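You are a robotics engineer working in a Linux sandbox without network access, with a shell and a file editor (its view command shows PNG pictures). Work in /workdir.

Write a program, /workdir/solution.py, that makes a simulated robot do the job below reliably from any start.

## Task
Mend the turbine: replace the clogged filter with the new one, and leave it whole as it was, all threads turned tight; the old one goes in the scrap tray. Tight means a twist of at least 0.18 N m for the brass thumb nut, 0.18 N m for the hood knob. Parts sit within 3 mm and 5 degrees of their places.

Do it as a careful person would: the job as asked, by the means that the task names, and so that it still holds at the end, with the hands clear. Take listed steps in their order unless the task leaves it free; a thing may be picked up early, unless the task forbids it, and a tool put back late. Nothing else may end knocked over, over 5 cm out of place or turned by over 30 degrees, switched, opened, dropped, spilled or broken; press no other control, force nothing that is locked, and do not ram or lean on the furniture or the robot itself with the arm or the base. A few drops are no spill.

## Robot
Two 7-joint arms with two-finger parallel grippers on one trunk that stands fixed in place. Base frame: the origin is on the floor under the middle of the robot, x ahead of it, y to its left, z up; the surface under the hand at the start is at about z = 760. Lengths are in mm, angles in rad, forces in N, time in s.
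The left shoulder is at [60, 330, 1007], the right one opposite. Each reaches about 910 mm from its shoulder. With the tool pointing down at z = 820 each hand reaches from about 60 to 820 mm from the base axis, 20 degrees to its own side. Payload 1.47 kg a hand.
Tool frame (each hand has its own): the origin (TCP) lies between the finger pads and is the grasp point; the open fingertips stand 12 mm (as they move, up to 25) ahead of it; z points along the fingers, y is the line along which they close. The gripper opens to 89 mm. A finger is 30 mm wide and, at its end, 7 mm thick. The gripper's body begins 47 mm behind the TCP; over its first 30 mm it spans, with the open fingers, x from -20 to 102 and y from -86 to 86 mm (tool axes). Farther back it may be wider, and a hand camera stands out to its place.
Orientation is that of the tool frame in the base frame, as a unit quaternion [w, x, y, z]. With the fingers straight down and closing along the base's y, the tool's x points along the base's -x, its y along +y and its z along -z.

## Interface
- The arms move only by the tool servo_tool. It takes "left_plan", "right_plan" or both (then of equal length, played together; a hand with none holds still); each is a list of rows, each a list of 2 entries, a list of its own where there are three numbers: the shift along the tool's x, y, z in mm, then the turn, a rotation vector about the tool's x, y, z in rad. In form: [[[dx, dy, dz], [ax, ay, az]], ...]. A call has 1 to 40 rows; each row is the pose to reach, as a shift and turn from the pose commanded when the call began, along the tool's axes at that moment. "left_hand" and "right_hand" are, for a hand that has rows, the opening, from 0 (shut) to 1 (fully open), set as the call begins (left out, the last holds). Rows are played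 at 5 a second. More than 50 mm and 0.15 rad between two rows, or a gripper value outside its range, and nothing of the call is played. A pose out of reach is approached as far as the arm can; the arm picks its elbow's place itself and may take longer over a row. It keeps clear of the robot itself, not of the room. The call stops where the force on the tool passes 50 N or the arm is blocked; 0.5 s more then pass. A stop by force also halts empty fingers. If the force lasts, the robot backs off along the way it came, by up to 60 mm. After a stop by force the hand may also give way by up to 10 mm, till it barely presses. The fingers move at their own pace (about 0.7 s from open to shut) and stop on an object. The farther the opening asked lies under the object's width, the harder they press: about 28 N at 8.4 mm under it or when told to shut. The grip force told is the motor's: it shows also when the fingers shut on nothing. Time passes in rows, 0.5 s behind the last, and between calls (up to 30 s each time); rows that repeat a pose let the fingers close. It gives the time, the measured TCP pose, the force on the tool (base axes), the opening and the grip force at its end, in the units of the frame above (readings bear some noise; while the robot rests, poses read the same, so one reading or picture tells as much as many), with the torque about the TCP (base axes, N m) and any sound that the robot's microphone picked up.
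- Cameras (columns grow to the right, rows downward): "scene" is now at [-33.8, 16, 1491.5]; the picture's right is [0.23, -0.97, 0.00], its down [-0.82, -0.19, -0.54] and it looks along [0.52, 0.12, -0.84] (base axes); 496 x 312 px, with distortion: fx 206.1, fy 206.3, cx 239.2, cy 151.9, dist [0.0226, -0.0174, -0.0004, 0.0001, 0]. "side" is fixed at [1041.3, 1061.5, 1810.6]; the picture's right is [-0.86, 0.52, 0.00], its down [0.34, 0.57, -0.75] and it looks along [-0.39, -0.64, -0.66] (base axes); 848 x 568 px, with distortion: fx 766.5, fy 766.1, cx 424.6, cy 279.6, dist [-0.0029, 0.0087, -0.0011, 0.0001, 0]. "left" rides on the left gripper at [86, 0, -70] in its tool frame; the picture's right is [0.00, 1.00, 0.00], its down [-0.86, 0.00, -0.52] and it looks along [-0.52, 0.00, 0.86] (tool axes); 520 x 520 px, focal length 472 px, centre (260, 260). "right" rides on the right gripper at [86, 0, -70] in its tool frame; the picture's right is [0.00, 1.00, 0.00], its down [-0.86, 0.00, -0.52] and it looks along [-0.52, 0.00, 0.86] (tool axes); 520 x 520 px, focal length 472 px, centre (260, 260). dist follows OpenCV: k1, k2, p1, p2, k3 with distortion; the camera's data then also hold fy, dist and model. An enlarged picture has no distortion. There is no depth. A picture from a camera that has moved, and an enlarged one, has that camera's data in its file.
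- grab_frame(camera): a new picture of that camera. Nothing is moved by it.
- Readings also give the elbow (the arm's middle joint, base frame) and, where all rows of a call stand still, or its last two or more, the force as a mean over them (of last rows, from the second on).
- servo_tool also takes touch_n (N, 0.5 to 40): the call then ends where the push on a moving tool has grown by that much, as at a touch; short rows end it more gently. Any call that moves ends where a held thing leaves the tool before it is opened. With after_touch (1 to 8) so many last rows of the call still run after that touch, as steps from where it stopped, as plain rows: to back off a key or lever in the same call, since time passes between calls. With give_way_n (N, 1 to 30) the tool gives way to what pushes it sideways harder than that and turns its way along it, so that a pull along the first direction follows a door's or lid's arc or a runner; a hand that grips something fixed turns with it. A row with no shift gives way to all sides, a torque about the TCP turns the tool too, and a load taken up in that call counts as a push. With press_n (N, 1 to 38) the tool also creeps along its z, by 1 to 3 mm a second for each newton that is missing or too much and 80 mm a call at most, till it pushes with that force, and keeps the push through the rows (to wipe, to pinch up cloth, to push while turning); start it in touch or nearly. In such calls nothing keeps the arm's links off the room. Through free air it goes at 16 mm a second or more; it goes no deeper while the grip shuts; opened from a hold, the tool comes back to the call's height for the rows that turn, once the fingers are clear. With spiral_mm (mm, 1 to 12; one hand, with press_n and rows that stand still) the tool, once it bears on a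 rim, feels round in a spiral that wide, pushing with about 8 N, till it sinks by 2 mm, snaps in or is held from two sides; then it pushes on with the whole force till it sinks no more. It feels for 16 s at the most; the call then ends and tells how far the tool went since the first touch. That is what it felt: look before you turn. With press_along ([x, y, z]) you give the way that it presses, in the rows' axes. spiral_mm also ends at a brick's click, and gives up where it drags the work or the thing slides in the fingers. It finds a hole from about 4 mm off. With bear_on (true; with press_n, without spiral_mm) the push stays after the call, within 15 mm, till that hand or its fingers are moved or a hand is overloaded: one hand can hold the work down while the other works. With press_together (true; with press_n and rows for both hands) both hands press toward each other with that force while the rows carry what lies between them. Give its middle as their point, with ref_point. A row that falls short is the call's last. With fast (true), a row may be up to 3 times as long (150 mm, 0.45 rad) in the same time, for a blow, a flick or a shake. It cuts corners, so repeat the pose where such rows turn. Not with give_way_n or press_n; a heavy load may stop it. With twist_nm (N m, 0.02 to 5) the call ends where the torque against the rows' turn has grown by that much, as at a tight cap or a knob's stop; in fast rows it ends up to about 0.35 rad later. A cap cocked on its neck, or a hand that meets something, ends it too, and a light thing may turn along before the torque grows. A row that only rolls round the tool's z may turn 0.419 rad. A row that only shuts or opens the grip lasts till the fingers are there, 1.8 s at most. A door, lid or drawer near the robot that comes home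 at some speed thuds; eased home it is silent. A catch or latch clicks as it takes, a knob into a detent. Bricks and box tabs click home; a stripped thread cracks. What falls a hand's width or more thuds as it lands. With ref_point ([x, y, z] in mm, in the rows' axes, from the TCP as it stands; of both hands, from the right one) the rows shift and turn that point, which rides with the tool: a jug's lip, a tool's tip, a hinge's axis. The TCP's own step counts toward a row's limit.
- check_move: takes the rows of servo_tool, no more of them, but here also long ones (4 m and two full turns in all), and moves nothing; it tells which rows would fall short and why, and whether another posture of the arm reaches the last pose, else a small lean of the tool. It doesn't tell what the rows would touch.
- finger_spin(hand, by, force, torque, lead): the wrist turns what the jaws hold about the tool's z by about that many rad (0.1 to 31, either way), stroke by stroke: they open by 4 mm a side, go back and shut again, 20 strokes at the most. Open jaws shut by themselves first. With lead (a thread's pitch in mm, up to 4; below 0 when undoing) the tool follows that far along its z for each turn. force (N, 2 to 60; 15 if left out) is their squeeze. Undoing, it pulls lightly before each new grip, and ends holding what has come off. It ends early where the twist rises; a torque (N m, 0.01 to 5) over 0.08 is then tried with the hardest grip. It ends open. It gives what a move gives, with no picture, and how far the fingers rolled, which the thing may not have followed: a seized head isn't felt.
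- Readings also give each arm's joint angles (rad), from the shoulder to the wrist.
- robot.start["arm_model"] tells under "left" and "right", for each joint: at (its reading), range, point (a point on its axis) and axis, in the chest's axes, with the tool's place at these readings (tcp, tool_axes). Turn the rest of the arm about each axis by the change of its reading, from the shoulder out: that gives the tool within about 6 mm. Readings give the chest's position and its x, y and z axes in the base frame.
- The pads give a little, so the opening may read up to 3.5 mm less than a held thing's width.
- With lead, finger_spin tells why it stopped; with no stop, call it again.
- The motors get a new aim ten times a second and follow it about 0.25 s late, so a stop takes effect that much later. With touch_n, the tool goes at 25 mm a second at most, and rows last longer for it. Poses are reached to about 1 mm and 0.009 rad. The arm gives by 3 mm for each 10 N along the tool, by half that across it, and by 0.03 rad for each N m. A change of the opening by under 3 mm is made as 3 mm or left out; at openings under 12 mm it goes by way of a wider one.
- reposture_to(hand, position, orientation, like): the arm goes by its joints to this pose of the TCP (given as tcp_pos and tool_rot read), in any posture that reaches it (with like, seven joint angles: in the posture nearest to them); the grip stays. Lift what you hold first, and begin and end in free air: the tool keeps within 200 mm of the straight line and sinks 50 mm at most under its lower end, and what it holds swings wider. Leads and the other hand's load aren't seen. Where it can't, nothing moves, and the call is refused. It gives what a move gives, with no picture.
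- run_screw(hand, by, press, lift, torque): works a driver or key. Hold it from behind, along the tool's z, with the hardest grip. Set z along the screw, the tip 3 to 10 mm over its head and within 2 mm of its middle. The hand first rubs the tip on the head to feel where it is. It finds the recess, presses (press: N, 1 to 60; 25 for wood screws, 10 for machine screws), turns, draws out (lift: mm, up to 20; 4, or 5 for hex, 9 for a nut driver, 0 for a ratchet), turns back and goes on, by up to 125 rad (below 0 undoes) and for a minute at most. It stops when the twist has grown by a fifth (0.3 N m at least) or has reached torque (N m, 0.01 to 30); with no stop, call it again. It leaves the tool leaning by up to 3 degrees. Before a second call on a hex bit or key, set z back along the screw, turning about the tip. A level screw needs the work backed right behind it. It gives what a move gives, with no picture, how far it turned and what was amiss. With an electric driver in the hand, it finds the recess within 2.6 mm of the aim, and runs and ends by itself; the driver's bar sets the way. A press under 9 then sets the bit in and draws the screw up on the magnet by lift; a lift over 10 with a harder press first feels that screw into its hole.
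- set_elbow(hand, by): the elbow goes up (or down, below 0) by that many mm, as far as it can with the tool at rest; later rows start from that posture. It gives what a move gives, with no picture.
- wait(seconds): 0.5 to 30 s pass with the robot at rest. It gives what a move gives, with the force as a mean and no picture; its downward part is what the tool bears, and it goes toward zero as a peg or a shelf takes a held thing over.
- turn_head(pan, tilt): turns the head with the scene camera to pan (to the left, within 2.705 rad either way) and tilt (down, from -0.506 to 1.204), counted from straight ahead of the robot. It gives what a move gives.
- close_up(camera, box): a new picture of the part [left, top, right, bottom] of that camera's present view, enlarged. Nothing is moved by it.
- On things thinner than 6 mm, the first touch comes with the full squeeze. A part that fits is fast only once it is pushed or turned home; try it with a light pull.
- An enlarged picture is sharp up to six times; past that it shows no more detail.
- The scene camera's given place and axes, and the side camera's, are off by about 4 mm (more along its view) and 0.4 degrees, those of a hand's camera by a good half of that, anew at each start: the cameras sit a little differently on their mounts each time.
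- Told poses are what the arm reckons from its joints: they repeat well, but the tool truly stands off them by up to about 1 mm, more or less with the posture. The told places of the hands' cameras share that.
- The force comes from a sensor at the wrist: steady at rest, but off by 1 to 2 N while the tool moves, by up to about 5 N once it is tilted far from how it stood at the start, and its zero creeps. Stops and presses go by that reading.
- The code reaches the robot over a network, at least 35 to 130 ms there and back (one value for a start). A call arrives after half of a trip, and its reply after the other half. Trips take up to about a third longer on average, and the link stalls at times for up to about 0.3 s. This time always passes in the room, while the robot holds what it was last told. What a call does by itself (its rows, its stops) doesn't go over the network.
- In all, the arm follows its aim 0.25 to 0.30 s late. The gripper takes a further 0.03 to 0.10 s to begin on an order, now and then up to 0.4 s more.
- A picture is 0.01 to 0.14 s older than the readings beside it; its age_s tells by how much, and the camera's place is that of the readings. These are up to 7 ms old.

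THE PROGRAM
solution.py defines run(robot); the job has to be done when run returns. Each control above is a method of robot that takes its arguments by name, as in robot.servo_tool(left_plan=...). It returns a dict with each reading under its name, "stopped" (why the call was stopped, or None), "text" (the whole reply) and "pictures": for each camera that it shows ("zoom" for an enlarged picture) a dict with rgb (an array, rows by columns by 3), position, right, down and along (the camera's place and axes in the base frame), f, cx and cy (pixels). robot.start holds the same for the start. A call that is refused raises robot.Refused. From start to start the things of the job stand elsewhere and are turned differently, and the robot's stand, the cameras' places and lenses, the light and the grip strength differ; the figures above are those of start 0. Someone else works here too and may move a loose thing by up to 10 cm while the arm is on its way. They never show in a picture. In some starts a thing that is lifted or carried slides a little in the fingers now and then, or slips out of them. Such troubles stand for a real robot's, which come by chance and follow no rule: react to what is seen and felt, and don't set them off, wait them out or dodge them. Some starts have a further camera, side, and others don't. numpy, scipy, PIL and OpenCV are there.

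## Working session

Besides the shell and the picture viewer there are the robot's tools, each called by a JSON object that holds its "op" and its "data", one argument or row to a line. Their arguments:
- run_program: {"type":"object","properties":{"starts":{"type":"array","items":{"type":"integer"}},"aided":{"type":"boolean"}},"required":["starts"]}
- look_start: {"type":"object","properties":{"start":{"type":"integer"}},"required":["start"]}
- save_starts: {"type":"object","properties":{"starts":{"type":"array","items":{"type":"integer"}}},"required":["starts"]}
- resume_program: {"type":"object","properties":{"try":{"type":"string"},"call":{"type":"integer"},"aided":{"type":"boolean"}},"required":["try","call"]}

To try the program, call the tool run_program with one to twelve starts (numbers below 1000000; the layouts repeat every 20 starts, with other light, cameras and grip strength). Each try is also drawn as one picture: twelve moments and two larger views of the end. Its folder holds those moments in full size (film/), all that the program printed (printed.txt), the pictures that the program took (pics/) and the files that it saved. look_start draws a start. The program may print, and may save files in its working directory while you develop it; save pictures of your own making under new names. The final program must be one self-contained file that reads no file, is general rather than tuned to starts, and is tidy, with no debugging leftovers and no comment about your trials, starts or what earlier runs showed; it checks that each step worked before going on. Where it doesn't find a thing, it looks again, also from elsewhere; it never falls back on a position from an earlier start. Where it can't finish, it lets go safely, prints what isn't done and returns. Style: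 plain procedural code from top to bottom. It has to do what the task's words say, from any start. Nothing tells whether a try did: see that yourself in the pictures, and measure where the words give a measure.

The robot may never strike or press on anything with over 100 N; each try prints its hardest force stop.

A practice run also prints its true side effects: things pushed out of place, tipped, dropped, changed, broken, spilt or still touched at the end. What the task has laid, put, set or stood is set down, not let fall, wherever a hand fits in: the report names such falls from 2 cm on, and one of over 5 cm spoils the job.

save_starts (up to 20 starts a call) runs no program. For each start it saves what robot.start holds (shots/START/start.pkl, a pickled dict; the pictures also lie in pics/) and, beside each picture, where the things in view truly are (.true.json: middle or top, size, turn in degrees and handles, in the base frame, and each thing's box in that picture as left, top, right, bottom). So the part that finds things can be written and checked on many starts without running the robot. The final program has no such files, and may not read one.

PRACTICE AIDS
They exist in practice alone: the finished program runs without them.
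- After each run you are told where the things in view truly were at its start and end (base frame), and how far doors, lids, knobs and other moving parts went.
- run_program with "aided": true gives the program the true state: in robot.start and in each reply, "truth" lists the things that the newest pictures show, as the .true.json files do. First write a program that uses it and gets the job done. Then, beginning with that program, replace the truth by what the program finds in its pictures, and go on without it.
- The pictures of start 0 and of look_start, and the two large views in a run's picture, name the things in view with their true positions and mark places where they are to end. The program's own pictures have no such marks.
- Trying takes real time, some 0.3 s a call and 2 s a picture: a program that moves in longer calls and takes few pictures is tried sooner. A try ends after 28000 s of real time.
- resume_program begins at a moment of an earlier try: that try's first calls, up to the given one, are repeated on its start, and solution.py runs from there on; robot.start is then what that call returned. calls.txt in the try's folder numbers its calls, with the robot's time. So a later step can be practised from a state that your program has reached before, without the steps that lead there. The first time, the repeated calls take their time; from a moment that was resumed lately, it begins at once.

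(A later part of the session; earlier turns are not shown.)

View /workdir/v1.png

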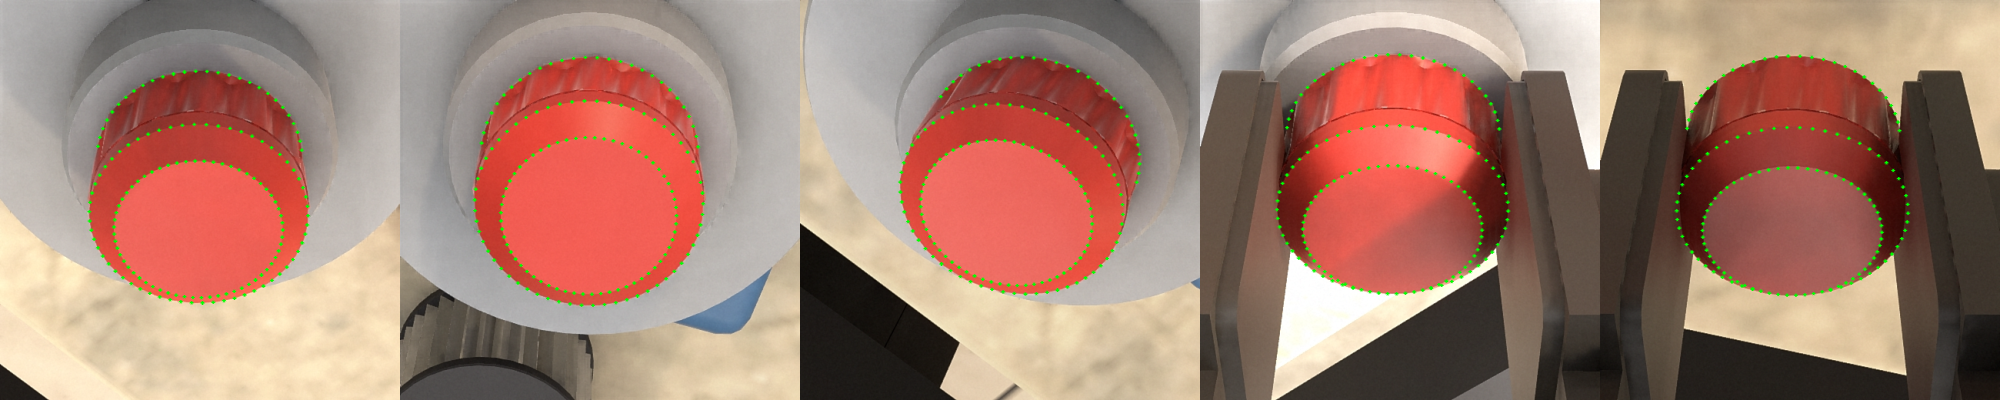

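```bash
cd /workdir; cat dev/build.sh; cat src/a_head.py; cat src/b_see.py
```

```text
#!/bin/bash
cd /workdir; cat src/[a-e]_*.py > dev/full.py
if [ "$1" = final ]; then sed '/^#DEV-BEGIN/,/^#DEV-END/d; /#DEV$/d' dev/full.py > solution.py; else cp dev/full.py solution.py; fi
python3 -m py_compile solution.py && wc -l solution.py
"""Mend the spray turbine: swap its clogged filter for the new one.

One hand takes the stack apart (knob, hood, nut, plate, filter), parks the parts on bare table, sets the old
filter in the scrap tray and builds the stack up again on the new filter. Things are found by fitting their
outlines to the edges in a picture. Lengths are in mm, angles in rad, places in the base frame.
"""
import cv2
import numpy as np
from scipy.ndimage import distance_transform_edt, label
from scipy.optimize import least_squares
from scipy.spatial.transform import Rotation

UP = np.array([0.0, 0.0, 1.0])
TABLE, TRAY_FLOOR, DECK, STUD_TIP = 760.0, 764.0, 835.0, 942.0
SHOULDERS = {'left': np.array([60.0, 330.0]), 'right': np.array([60.0, -330.0])}
FULL_OPENING = 89.0
TWIST = 0.3  # N m, well over the 0.18 that counts as tight

# Turned shapes as corners (radius, height), from the foot round the outside to the top.
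FILTER = [(16, 0), (28, 0), (28, 45), (16, 45)]
PLATE = [(4.5, 0), (28, 0), (28, 3), (12, 3), (12, 14), (4.5, 14)]
NUT = [(5.25, 0), (13.8, 0), (13.8, 13), (5.25, 13)]
HOOD = [(3.7, 0), (38, 0), (38, 84), (20, 84), (20, 98), (19, 99), (3.7, 99)]
KNOB = [(0, 0), (15, 0), (15, 14), (11.7, 17), (0, 17)]
SEAT = [(0, 0), (33.5, 0), (33.5, 4), (15, 4), (14, 14), (0, 14)]
STUD_END = [(0, -8), (3, -8), (3, -1), (2, 0), (0, 0)]
HOOD_AND_KNOB = [(0, 0)] + HOOD[1:-1] + [(r, z + 99) for r, z in KNOB[1:]]

# seat: height of the foot when fitted; hold: TCP above the foot; width: between the pads; thread: its length.
PARTS = {
    'old filter': dict(shape=FILTER, seat=839.0, hold=58.5, width=56),
    'new filter': dict(shape=FILTER, seat=839.0, hold=58.5, width=56),
    'plate': dict(shape=PLATE, seat=884.0, hold=29.0, width=24),
    'nut': dict(shape=NUT, seat=898.0, hold=26.5, width=27.5, pitch=1.25, thread=9.0),
    'hood': dict(shape=HOOD, seat=835.0, hold=110.0, width=40),
    'knob': dict(shape=KNOB, seat=934.0, hold=27.0, width=30, pitch=1.0, thread=6.0),
}

# Straight edges of the other things, about their own middles.
CASE_EDGES = [[(-59, -79, 834), (59, -79, 834), (59, 79, 834), (-59, 79, 834), (-59, -79, 834)]]
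TRAY_EDGES = [[(-54, -49, 785), (54, -49, 785), (54, 49, 785), (-54, 49, 785), (-54, -49, 785)]]
LEAFLET_EDGES = [[(96, -210, 761), (-96, -210, 761), (52, -210, 1025), (52, 210, 1025), (-96, 210, 761),
                  (-96, -210, 761)]]

S = {}  # what is known of the arm and of the bench


class Setback(Exception):
    """A step did not work as it should."""
#DEV-BEGIN
import pickle, time
LOG = open('log.txt', 'w'); REC = []
np.set_printoptions(suppress=True, precision=2, linewidth=250)
TRUE = {'old filter': 'clogged filter', 'new filter': 'new filter', 'plate': 'filter plate', 'nut': 'brass thumb nut', 'hood': 'filter hood', 'knob': 'hood knob', 'case': 'spray turbine'}
def note(*a):
    print('#%d %.0fs' % (S.get('calls', 0), S['reading']['clock']), *[round(float(x), 2) if isinstance(x, (float, np.floating)) else x for x in a], file=LOG, flush=True)
def truth(name):
    for t in S.get('truth', []):
        if t['name'] == TRUE.get(name) and 'centre' in t:
            return 'TRUE %s tilt %s z %s' % (t['centre'], t['tilt'], t['foot_top_z'])
    return ''
def record(tag, name, pic, result, support, **more):
    REC.append(dict(call=pic['call'], tag=tag, name=name, result=result, support=support, pose=measured(), mount=S['mount'].copy(), truth=S.get('truth'), stud=np.array(S.get('stud', 0)), **more))
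    pickle.dump(REC, open('records.pkl', 'wb'))
    note(tag, name, 'pic', pic['call'], np.array(result), 'support', support, truth(name))
class Spy:
    def __init__(self, robot): self.robot, self.start, self.Refused = robot, robot.start, robot.Refused
    def __getattr__(self, name):
        def call(**kw):
            r = getattr(self.robot, name)(**kw); S['calls'] = S.get('calls', 0) + 1
            if r.get('pictures'):
                S['truth'] = r.get('truth', [])
                for p in r['pictures'].values(): p['call'] = S['calls']
            if name in ('servo_tool', 'finger_spin', 'wait') and 'hand' in S:
                h = S['hand']
                extra = {k: v for k, v in r.items() if not k.startswith(('left', 'right', 'chest', 'head', 'text', 'pictures', 'truth', 'clock', 'stopped', 'arm_model'))}
                print('   #%d %.0fs' % (S['calls'], r['clock']), name[:5], {k: v for k, v in kw.items() if not k.endswith(('plan', 'hand'))} or '', r[h + '_tcp_pos'], 'j7 %.2f' % r[h + '_joint angles'][6], 'F', r[h + '_ft_force'], 'Tz', r[h + '_wrist_torque'][2], 'w', r[h + '_width'], (r['stopped'] or '')[:160], extra or '', file=LOG, flush=True)
            return r
        return call
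#DEV-END


# ---------------------------------------------------------------- fitting outlines to pictures

def project(pic, points):
    offset = np.asarray(points, float) - pic['position']
    scale = pic['f'] / np.maximum(offset @ pic['along'], 1.0)
    return np.stack([pic['cx'] - 0.5 + scale * (offset @ pic['right']),
                     pic['cy'] - 0.5 + scale * (offset @ pic['down'])], -1)


def sample(image, pixels):
    pixels = pixels.astype(np.float32)
    return cv2.remap(image, pixels[..., 0], pixels[..., 1], cv2.INTER_LINEAR)


def log_colour(pic):
    """Logarithms of red, green and blue, with the picture's brightness and colour cast taken out."""
    logs = np.log(cv2.GaussianBlur(pic['rgb'].astype(np.float32), (0, 0), 1.3) + 12)
    return logs - np.median(logs, (0, 1))


def edge_field(pic, blur):
    """For each pixel the doubled direction of its edge, as a vector whose length tells how clear the edge is."""
    key = ('edges', round(2 * np.log2(max(blur, 1.0))))
    if key not in pic:
        blur = 2 ** (key[1] / 2)
        smooth = cv2.GaussianBlur(16 * np.sqrt(pic['rgb'].astype(np.float32) + 4), (0, 0), blur)
        du, dv = (cv2.Sobel(smooth, -1, *order) * blur / 8 for order in ((1, 0), (0, 1)))
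        uu, vv, uv = (du * du).mean(2), (dv * dv).mean(2), (du * dv).mean(2)
        strength = np.sqrt(uu + vv)
        gain = (0.6 + 0.4 * strength / (strength + 12)) / (uu + vv + 1)
        pic[key] = np.dstack([(uu - vv) * gain, 2 * uv * gain]).astype(np.float32)
    return pic[key]


def turned_outline(shape, feet, axes, eye, count=36):
    """Rims and flanks of a turned shape at many places: points, tangents, and which of them the eye sees."""
    corners = np.array(shape, float)
    sides = np.roll(corners, -1, 0) - corners
    axes = np.broadcast_to(axes, feet.shape)
    high = ((eye - feet) * axes).sum(1, keepdims=True)
    toward = eye - feet - high * axes
    far = np.linalg.norm(toward, axis=1, keepdims=True) + 1e-6
    curves = []
    for (radius, level), after, before in zip(corners, sides, np.roll(sides, 1, 0)):
        angle = (np.arange(count) + 0.5) * 2 * np.pi / count
        faces = [side[1] * (far * np.cos(angle) - radius) > side[0] * (high - level) for side in (after, before)]
        if radius == corners[0, 0]:
            seen = faces[0 if level == corners[0, 1] else 1] & (radius > 0)
        elif before[0] * after[1] > before[1] * after[0]:
            seen = faces[0] | faces[1]
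        else:
            seen = faces[0] & faces[1]
        curves.append(np.broadcast_arrays(angle, radius, level, seen, False))
        if after[0] == 0 and after[1] > 5:
            angle = np.arccos(np.minimum(radius / far, 1)) * np.repeat([-1, 1], count // 4)
            levels = level + after[1] * np.tile(np.arange(count // 4) + 0.5, 2) / (count // 4)
            curves.append(np.broadcast_arrays(angle, radius, levels, far > radius, True))
    columns = [np.hstack(column) for column in zip(*curves)]
    angle, radius, level, seen, flank = (column[:, columns[3].any(0)] for column in columns)
    x, y = radius * np.cos(angle), radius * np.sin(angle)
    for disc_radius, disc_level in corners[corners[:, 0] > corners[0, 0]]:
        share = (disc_level - level) / (high - level)
        seen &= (share <= 0) | (share > 1) | (np.hypot(x + share * (far - x), y - share * y) > disc_radius - 0.02)
    basis = np.stack([toward / far, np.cross(axes, toward / far), axes], 1)
    tangents = np.stack([-y / radius * ~flank, x / radius * ~flank, flank], -1)
    return feet[:, None] + np.stack([x, y, level], -1) @ basis, tangents @ basis, seen


def straight_outline(lines, places, count=24):
    """The same for chains of straight edges at many places (x, y, turn)."""
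    ends = np.array([pair for line in lines for pair in zip(line, line[1:])], float)
    ways = ends[:, 1] - ends[:, 0]
    points = (ends[:, :1] + ways[:, None] * ((np.arange(count) + 0.5) / count)[:, None]).reshape(-1, 3)
    tangents = np.repeat(ways / np.linalg.norm(ways, axis=1, keepdims=True), count, 0)
    turns = Rotation.from_rotvec(-places[:, 2:] * UP).as_matrix()
    return points @ turns + (places * [1, 1, 0])[:, None], tangents @ turns, np.ones((len(places), len(points)), bool)


def edge_support(pic, outline, blur):
    """For each outline, about the share of it that lies along edges of the picture."""
    points, tangents, seen = outline
    pixels = project(pic, points)
    du, dv = np.moveaxis(project(pic, points + 0.2 * tangents) - pixels, -1, 0)
    shown = seen & (pixels > 1).all(-1) & (pixels < np.subtract(pic['rgb'].shape[1::-1], 2)).all(-1)
    field = sample(edge_field(pic, blur), pixels)
    match = (field[..., 0] * (dv * dv - du * du) - field[..., 1] * 2 * du * dv) / (du * du + dv * dv + 1e-12)
    return (match * shown).sum(1) / np.maximum(shown.sum(1), 0.7 * seen.sum(1) + 1)


def grid(centre, span, step):
    axes = [c + s * np.arange(-np.ceil(w / s), np.ceil(w / s) + 1) for c, w, s in np.broadcast(centre, span, step)]
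    return np.stack(np.meshgrid(*axes, indexing='ij'), -1).reshape(-1, len(axes))


def fit(pic, model, centre, span, step, weight=None):
    """Search the model's parameters from coarse to fine; return the best ones and their support."""
    step = np.broadcast_to(step, len(centre)).astype(float)
    depth = np.linalg.norm(model(np.array([centre], float))[0][0].mean(0) - pic['position'])
    while True:
        guesses = grid(centre, span, step)
        pixels = step[0] * pic['f'] / depth
        batches = np.array_split(guesses, len(guesses) // 1500 + 1)
        support = np.concatenate([edge_support(pic, model(batch), pixels / 2) for batch in batches])
        if weight:
            support *= weight(guesses)
        centre = guesses[support.argmax()]
        if pixels < 0.5:
            return centre, support.max()
        step = step / 2
        span = 3 * step * (np.asarray(span) > 0)


def fit_standing(pic, shape, level, near, span, weight=None):
    """Where, within span of near, an upright turned shape stands with its foot at this level."""
    def model(places):
        return turned_outline(shape, np.c_[places, np.full(len(places), level)], UP, pic['position'])
    return fit(pic, model, near[:2], span, min(span / 8, max(shape)[0] / 7), weight)


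def fit_straight(pic, lines, near, span, turn_span):
    """Place and turn of a thing with straight edges."""
    step = min(span / 4, 6.0)
    size = np.abs(np.array(lines[0])[:, :2]).max()
    return fit(pic, lambda places: straight_outline(lines, places), near, (span, span, turn_span),
               (step, step, step / size))


def coloured_patch(pic, colour, level, size, near, span):
    """The middle of the fullest square of red or blue at this level, and how full it is."""
    red, green, blue = np.moveaxis(log_colour(pic), -1, 0)
    mask = blue - red > 0.4 if colour == 'blue' else (red - green > 0.35) & (red + blue - 2 * green > 0.35)
    cells = grid([*near[:2], level], (span, span, 0), 5.0)
    side = round(len(cells) ** 0.5)
    plan = sample(mask.astype(np.float32), project(pic, cells.reshape(side, side, 3)))
    share = cv2.blur(plan, (size // 5, size // 5), borderType=cv2.BORDER_CONSTANT)
    return cells[share.argmax(), :2], share.max()
```

```bash
cd /workdir; cat src/c_arm.py; cat src/d_find.py
```

```text
# ---------------------------------------------------------------- the arm
# A pose is (x, y, z, bearing, lean about x, lean about y) of a tool that points down; the bearing is the
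# direction in which its camera stands out.

def upright(xy, z, bearing):
    return np.array([xy[0], xy[1], z, bearing, 0.0, 0.0])


def raised(pose, by):
    return pose + [0, 0, by, 0, 0, 0]


def attitude(pose):
    turn = Rotation.from_rotvec([pose[4], pose[5], 0]) * Rotation.from_rotvec(pose[3] * UP)
    return turn.as_matrix() * [1, -1, -1]


def heading(place):
    """The bearing at which the wrist is in the middle of its travel."""
    x, y = place[:2] - SHOULDERS[S['hand']]
    return np.arctan2(y, x)


def spare_reach(pose):
    """How much farther the arm could stretch at this pose."""
    flange = pose[:3] - 247 * attitude(pose)[:, 2]
    return 649 - np.hypot(np.linalg.norm(flange[:2] - SHOULDERS[S['hand']]) - 76, flange[2] - 1007)


def reading(name):
    return S['reading'][S['hand'] + '_' + name]


def measured():
    position = np.array(reading('tcp_pos'), float)
    turn = Rotation.from_quat(np.roll(reading('tool_rot'), -1)).as_matrix() * [1, -1, -1]
    lean = np.cross(UP, turn[:, 2]) / np.sinc(np.arccos(min(turn[2, 2], 1.0)) / np.pi)
    bearing = (Rotation.from_rotvec(-lean) * Rotation.from_matrix(turn)).as_rotvec()[2]
    rough = heading(position) + reading('joint angles')[6] * (1 if S['hand'] == 'left' else -1)
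    return np.r_[position, bearing + 2 * np.pi * round((rough - bearing) / (2 * np.pi)), lean[:2]]


def use_hand(hand):
    S['hand'] = hand
    S['pose'] = measured()
    S['opening'] = reading('width')


def move(*goals, step=40.0, settle=0, **options):
    """Go through the goals on straight lines. True if the arm got there, False if a touch or twist ended the move."""
    path = [S['pose']]
    for goal in goals:
        way = goal - path[-1]
        rows = int(max(np.linalg.norm(way[:3]) / step, np.linalg.norm(way[3:]) / 0.14)) + 1
        path += list(np.linspace(path[-1], goal, rows + 1)[1:])
    path += path[-1:] * settle
    for first in range(1, len(path), 40):
        start, poses = S['pose'], path[first:first + 40]
        back = attitude(start).T
        plan = [[(back @ (pose - start)[:3]).tolist(), Rotation.from_matrix(back @ attitude(pose)).as_rotvec().tolist()]
                for pose in poses]
        S['reading'] = S['robot'].servo_tool(**{S['hand'] + '_plan': plan}, **options)
        stop, reached = S['reading']['stopped'], measured()
        S['pose'] = poses[-1].copy()
        if stop and "row's line" in stop and np.allclose(np.delete(start, 2), np.delete(poses[-1], 2), atol=0.01):
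            S['pose'][2] = reached[2]
        elif stop or 'spiral_mm' in options or np.linalg.norm((reached - S['pose'])[:3]) > 6:
            S['pose'] = reached
        elif 'press_n' in options:
            S['pose'][2] = reached[2]
        elif not options:
            S['pose'] += (reached - S['pose']) * [0.5, 0.5, 0.5, 0.3, 0.3, 0.3]
        if S['held'] and (reading('width') < PARTS[S['held']]['width'] - 6 or 'left the tool' in (stop or '')):
            raise Setback('the %s slipped from the fingers' % S['held'])
        if stop and not {'touch_n', 'twist_nm', 'spiral_mm'} & set(options):
            raise Setback('the arm was stopped: ' + stop)
        if stop:
            return False
    return True


def set_fingers(opening):
    S['opening'] = opening
    move(S['pose'], **{S['hand'] + '_hand': min(opening / FULL_OPENING, 1.0)})


def feel_down(z, force=3.0, step=2.0):
    """Go straight down to z at most; True if the tool met something on the way."""
    return not move(raised(S['pose'], z - S['pose'][2]), step=step, touch_n=force)


def spin(by, pitch, torque):
    """Turn a threaded part stroke by stroke (clockwise if by is positive); return why that ended, if it did."""
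    S['reading'] = S['robot'].finger_spin(hand=S['hand'], by=by, force=15, torque=torque, lead=pitch * np.sign(by))
    S['pose'] = measured()
    return S['reading']['stopped'] or ''


def with_mount(pic, mount):
    """The picture with its camera shifted and turned by the mount's error, given in the camera's axes."""
    axes = np.c_[pic['right'], pic['down'], pic['along']]
    right, down, along = (axes @ Rotation.from_rotvec(mount[3:]).as_matrix()).T
    return dict(pic, position=pic['position'] + axes @ mount[:3], right=right, down=down, along=along)


def enlarge(camera, view, size, points):
    pixels = project(view, points)
    low = np.clip(pixels.min(0), 0, np.subtract(size, 40))
    high = np.clip(pixels.max(0), low + 40, size)
    return S['robot'].close_up(camera=camera, box=np.r_[low, high].round().astype(int).tolist())['pictures']['zoom']


def hand_picture(points=None):
    """A picture of the hand camera, enlarged to these points if any are given."""
    if points is None:
        pic = S['robot'].grab_frame(camera=S['hand'])['pictures'][S['hand']]
    else:
        pose = measured()
        axes = attitude(pose)
        view = dict(position=pose[:3] + axes @ [86, 0, -70], right=axes[:, 1], down=axes @ [-0.857, 0, -0.515],
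                    along=axes @ [-0.515, 0, 0.857], f=472, cx=260, cy=260)
        pic = enlarge(S['hand'], view, (520, 520), points)
    return with_mount(pic, S['mount'])


def head_picture(points):
    """A picture of the head camera, enlarged to these points."""
    view = S['head view']
    pic = enlarge('scene', view, view['rgb'].shape[1::-1], points)
    return dict(pic, position=pic['position'] + np.r_[S['head shift'], 0])


def turn_head(pan, tilt):
    S['reading'] = S['robot'].turn_head(pan=float(pan), tilt=tilt)
    S['head view'] = S['robot'].grab_frame(camera='scene')['pictures']['scene']


def around(xy, radius, low, high):
    """Points that enclose an upright cylinder."""
    angle = np.arange(12) * np.pi / 6
    return np.array([[xy[0] + radius * np.cos(a), xy[1] + radius * np.sin(a), z] for a in angle for z in (low, high)])


# ---------------------------------------------------------------- keeping clear of things

def shell(shape, foot):
    return np.vstack([around(foot, radius, foot[2] + level, foot[2] + level) for radius, level in shape])[::2]


def placed(points, place):
    return Rotation.from_rotvec(place[2] * UP).apply(points) + [place[0], place[1], 0]


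def obstacles(skip=None):
    """Points on the upper sides of all that stands on the bench."""
    board = grid([-22, 0, 0], (74, 210, 0), (9.25, 15, 1))
    board[:, 2] = TABLE + (board[:, 0] + 96) * 265 / 148
    case = np.r_[grid([0, 0, DECK], (60, 80, 0), 10), grid([0, 88, 812], (12, 6, 0), 6)]
    stud = np.r_[S['stud'], 0]
    clouds = [placed(board, S['leaflet']), placed(case, [*S['stud'], S['case turn']]),
              straight_outline(TRAY_EDGES, S['tray'][None], 12)[0][0]]
    if skip != 'stack':
        clouds += [shell(STUD_END, stud + STUD_TIP * UP)]
        clouds += [shell(PARTS[name]['shape'], stud + PARTS[name]['seat'] * UP) for name in S['stack']]
    clouds += [shell(PARTS[name]['shape'], foot) for name, foot in S['loose'].items() if name != skip]
    return np.vstack(clouds)


def clearance(pose, points, opening, held=None):
    """The least distance from the points to the gripper and its load, taken as boxes that reach far up."""
    half = opening / 2
    boxes = [(-15, 15, half + 8, 25), (-15, 15, half + 15, 11), (-17, 17, half + 26, -5), (-20, 20, half + 41, -28),
             (-36, 36, 47, -47), (0, 103, 16, -47), (-53, 0, 13, -75), (-48, 48, 48, -130)]
    if held:
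        radius = max(PARTS[held]['shape'])[0]
        boxes.append((-radius, radius, radius, PARTS[held]['hold']))
    x, y, z = ((points - pose[:3]) @ attitude(pose)).T
    back, front, side, depth = np.array(boxes, float).T[..., None]
    gaps = np.maximum([np.maximum(back - x, x - front), abs(y) - side, z - depth], 0)
    return np.linalg.norm(gaps, axis=0).min()


def travel(goal):
    """Go to the goal over whatever stands between."""
    points = obstacles()
    opening = PARTS[S['held']]['width'] if S['held'] else S['opening']
    way = goal - S['pose']
    path = np.linspace(S['pose'], goal, int(max(np.linalg.norm(way[:2]) / 25, np.linalg.norm(way[3:]) / 0.13)) + 2)
    for pose in path:
        while clearance(pose, points, opening, S['held']) < 12:
            pose[2] += 4
    levels = np.pad(path[:, 2], 1, mode='edge')
    path[:, 2] = np.max([levels[:-2], levels[1:-1], levels[2:]], 0)
    move(*path, goal, step=30.0 if S['held'] else 45.0, settle=1)


def grip_pose(name, foot, leans=(0.0,)):
    """The pose for holding a part that stands at foot with the most room round the gripper, and that room."""
    part, points = PARTS[name], obstacles(skip=name)
    points = points[np.linalg.norm(points[:, :2] - foot[:2], axis=1) < 220]
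    best, best_merit, best_room = None, -np.inf, 0.0
    for lean in leans:
        for turn in np.linspace(-2.6, 2.6, 41):
            bearing = heading(foot) + turn
            pose = np.r_[foot, bearing, -lean * np.sin(bearing), lean * np.cos(bearing)]
            pose[:3] += (part['hold'] - 20) * UP - 20 * attitude(pose)[:, 2] + 8 * abs(lean) * UP
            room = clearance(pose, np.r_[points, [foot - 500 * UP]], part['width'] + 14)
            room = min(room, spare_reach(raised(pose, 40)))
            beside = foot[:2] + 95 * np.array([np.cos(bearing), np.sin(bearing)])
            merit = min(room, 25) - 1.5 * abs(turn) - 60 * abs(lean) - 4 * (bare_radius(beside) == 0)
            if merit > best_merit:
                best, best_merit, best_room = pose, merit, room
    return best, best_room


# ---------------------------------------------------------------- finding things

def park_hand():
    """Take the hand up and aside, out of the head camera's view."""
    aside = np.array([270.0, 520.0 if S['hand'] == 'left' else -520.0])
    goal = upright(aside, 1200.0, heading(aside))
    up = raised(S['pose'], max(1060.0 - S['pose'][2], 0.0))
    while spare_reach(up) < 10 and up[2] > S['pose'][2]:
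        up[2] -= 5
    move(up, goal)


def bare_radius(xy):
    """How far bare table extends round these places."""
    cell = np.round((np.asarray(xy) - S['map corner']) / 4).astype(int)
    cell = np.clip(cell, 0, np.subtract(S['map'].shape, 1))
    return S['map'][cell[..., 0], cell[..., 1]]


def map_bare_table():
    """Map the even surface that the tray stands on."""
    cells = grid([S['tray'][0], S['tray'][1] - 50, TABLE], (260, 520, 0), 4.0).reshape(131, -1, 3)
    pic = head_picture(cells.reshape(-1, 3))
    colour = sample(log_colour(pic) + 9, project(pic, cells))
    near_tray = abs(np.linalg.norm(cells[..., :2] - S['tray'][:2], axis=2) - 95) < 10
    colour -= np.median(colour[near_tray], 0)
    brightness = colour.mean(2)
    slope = cv2.morphologyEx(brightness, cv2.MORPH_GRADIENT, np.ones((3, 3)))
    even = (np.linalg.norm(colour - brightness[..., None], axis=2) < 0.07) & (abs(brightness) < 0.35) & (slope < 0.12)
    regions = label(cv2.morphologyEx(cv2.medianBlur(even.astype(np.uint8), 3), cv2.MORPH_OPEN, np.ones((3, 3))))[0]
    table = regions == np.bincount(regions[near_tray & (regions > 0)], minlength=2)[1:].argmax() + 1
    S['map'], S['map corner'] = 4 * distance_transform_edt(np.pad(table[1:-1, 1:-1], 1)), cells[0, 0, :2]


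def survey():
    """Find the turbine, the tray, the leaflet stand and the new filter with the head camera."""
    for pan, tilt in ((0.1, 0.9), (-0.3, 0.8), (0.5, 0.8), (0.1, 0.6), (0.1, 1.1)):
        turn_head(pan, tilt)
        pic = head_picture(around((500, 0), 600, TABLE, TABLE))
        case, blue = coloured_patch(pic, 'blue', 820, 150, (500, 0), 400)
        tray, red = coloured_patch(pic, 'red', 772, 100, (500, 0), 500)
        if blue < 0.35 or red < 0.7:
            continue
        pic = head_picture(around(case, 130, TABLE, 950))
        S['stud'], stud_support = fit_standing(pic, HOOD_AND_KNOB, DECK, case, 50)
        S['case turn'] = fit_straight(pic, CASE_EDGES, [*S['stud'], 0], 5, 1.6)[0][2]
        pic = head_picture(around(tray, 110, TABLE, TABLE))
        S['tray'], tray_support = fit_straight(pic, TRAY_EDGES, [*tray, 0], 8, 0.8)
        beside = S['stud'] + [0, 390]
        pic = head_picture(around(beside, 300, TABLE, 1030))
        S['leaflet'], leaflet_support = fit_straight(pic, LEAFLET_EDGES, [*beside, 0], 150, 0.4)
        pic = head_picture(around(S['stud'], 270, TABLE, 800))
        spare, filter_support = fit_standing(pic, FILTER, TABLE, S['stud'], 300)
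        S['loose']['new filter'] = np.r_[spare, TABLE]
        note('survey', S['stud'], stud_support, S['case turn'], 'tray', S['tray'], tray_support, 'leaflet', S['leaflet'], leaflet_support, 'filter', spare, filter_support) #DEV
        if min(stud_support, tray_support, leaflet_support, filter_support) > 0.4:
            return map_bare_table()
    raise Setback('the turbine, the tray, the leaflet and the new filter were not all seen')


def stud_pose(z, turn=0.0):
    return upright(S['stud'], z, heading(S['stud']) + turn)


def calibrate():
    """Look at the knob from several sides and heights, and work out how the hand camera truly sits."""
    seen_by_head = S['stud']
    sight_stud()
    sights = []
    for aside, ahead, z, turn in ((0, 0, 1045, -2.1), (0, 0, 968, -2.1), (0, 0, 968, 0), (45, 0, 1020, 0),
                                  (-45, 0, 1020, 0), (0, -40, 1000, 0), (0, 0, 1045, 0), (0, 0, 1045, 2.1),
                                  (0, 0, 968, 2.1)):
        pose = stud_pose(z, turn)
        pose[:3] += attitude(pose) @ [ahead, aside, 0]
        if clearance(pose, obstacles(), FULL_OPENING) < 12 or spare_reach(pose) < 5:
            continue
        travel(pose)
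        pic = hand_picture(around(S['stud'], 24, 932, 953))
        place, support = fit_standing(pic, KNOB, PARTS['knob']['seat'], S['stud'], 6)
        record('calib', 'knob', pic, place, support) #DEV
        if support > 0.3:
            sights.append((pic, project(pic, [*place, 946])))
    if len(sights) < 5:
        raise Setback('the hand camera did not see the knob well enough')

    def misses(guess):
        errors = [(project(with_mount(pic, guess[:6]), [*guess[6:], 946]) - pixel) * 1500 / pic['f']
                  for pic, pixel in sights]
        return np.r_[np.ravel(errors), guess[:3] / 3, guess[3:6] / 0.005]

    result = least_squares(misses, np.r_[np.zeros(6), S['stud']], loss='soft_l1', x_scale='jac')
    S['mount'], S['stud'] = result.x[:6], result.x[6:]
    note('mount', S['mount'][:3], S['mount'][3:] * 1000, 'stud', S['stud'], 'res', result.fun[:-6] / 10) #DEV
    shift = S['stud'] - seen_by_head
    if np.linalg.norm(shift) < 25:
        S['head shift'] = shift
        for place in (S['tray'], S['leaflet'], S['map corner'], S['loose']['new filter']):
            place[:2] += shift


def sight_stud():
    """Look at the stack from above and renew the stud's place; the top part must be in its seat."""
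    name = S['stack'][-1] if S['stack'] else 'bare seat'
    shape, level = (PARTS[name]['shape'], PARTS[name]['seat']) if S['stack'] else (SEAT, DECK)
    set_fingers(FULL_OPENING)
    for turn in (0.0, -1.2, 1.2):
        travel(stud_pose(1045.0, turn))
        pic = hand_picture()
        case, blue = coloured_patch(pic, 'blue', DECK, 140, S['stud'], 150)
        place, support = fit_standing(pic, shape, level, case, 45)
        record('top', name, pic, place, support, blue=blue) #DEV
        if blue < 0.25 or support < 0.3:
            continue
        moved = np.linalg.norm(place - S['stud'])
        S['stud'] = place
        S['case turn'] = fit_straight(pic, CASE_EDGES, [*place, S['case turn']], 2, 0.8)[0][2]
        if moved > 25:
            continue
        travel(stud_pose(995.0, turn))
        shape_seen, level_seen = (shape, level) if name == 'knob' else (STUD_END, STUD_TIP)
        pic = hand_picture(around(place, 24, 925, 953))
        place, support = fit_standing(pic, shape_seen, level_seen, place, 4)
        record('tip', name, pic, place, support) #DEV
        if support > 0.3:
            S['stud'] = place
            return
    raise Setback('the %s was not seen on the turbine' % name)


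def sight_loose(name, near, span, close=False):
    """Look for a standing part with the hand camera; return its foot, or None."""
    shape = PARTS[name]['shape']
    pic = hand_picture(around(near, max(shape)[0] + span, near[2], near[2] + shape[-1][1]) if close else None)
    place, support = fit_standing(pic, shape, near[2], near, span)
    record('near' if close else 'far', name, pic, place, support, level=near[2]) #DEV
    return np.r_[place, near[2]] if support > 0.38 else None


def gauge_held():
    """The foot and the axis of the held part, in the tool's axes."""
    name, pose = S['held'], measured()
    shape, axes = PARTS[name]['shape'], attitude(pose)
    height = shape[-1][1]

    def in_tool(guesses):
        x, z, pitch = guesses.T
        axis = np.stack([np.sin(pitch), 0 * x, -np.cos(pitch)], -1)
        return np.stack([x, 0 * x, z], -1) - height * axis, axis

    def model(guesses):
        feet, part_axes = in_tool(guesses)
        return turned_outline(shape, pose[:3] + feet @ axes.T, part_axes @ axes.T, pic['position'])

    foot = pose[:3] + PARTS[name]['hold'] * axes[:, 2]
    pic = hand_picture(around(foot, max(shape)[0] + 8, foot[2] - 5, foot[2] + height + 3))
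    best, support = fit(pic, model, (0, PARTS[name]['hold'] - height, 0), (10, 9, 0.3), (1.0, 1.5, 0.05))
    record('held', name, pic, best - [0, PARTS[name]['hold'] - height, 0], support) #DEV
    foot, axis = in_tool(best[None])
    return foot[0], axis[0]
```

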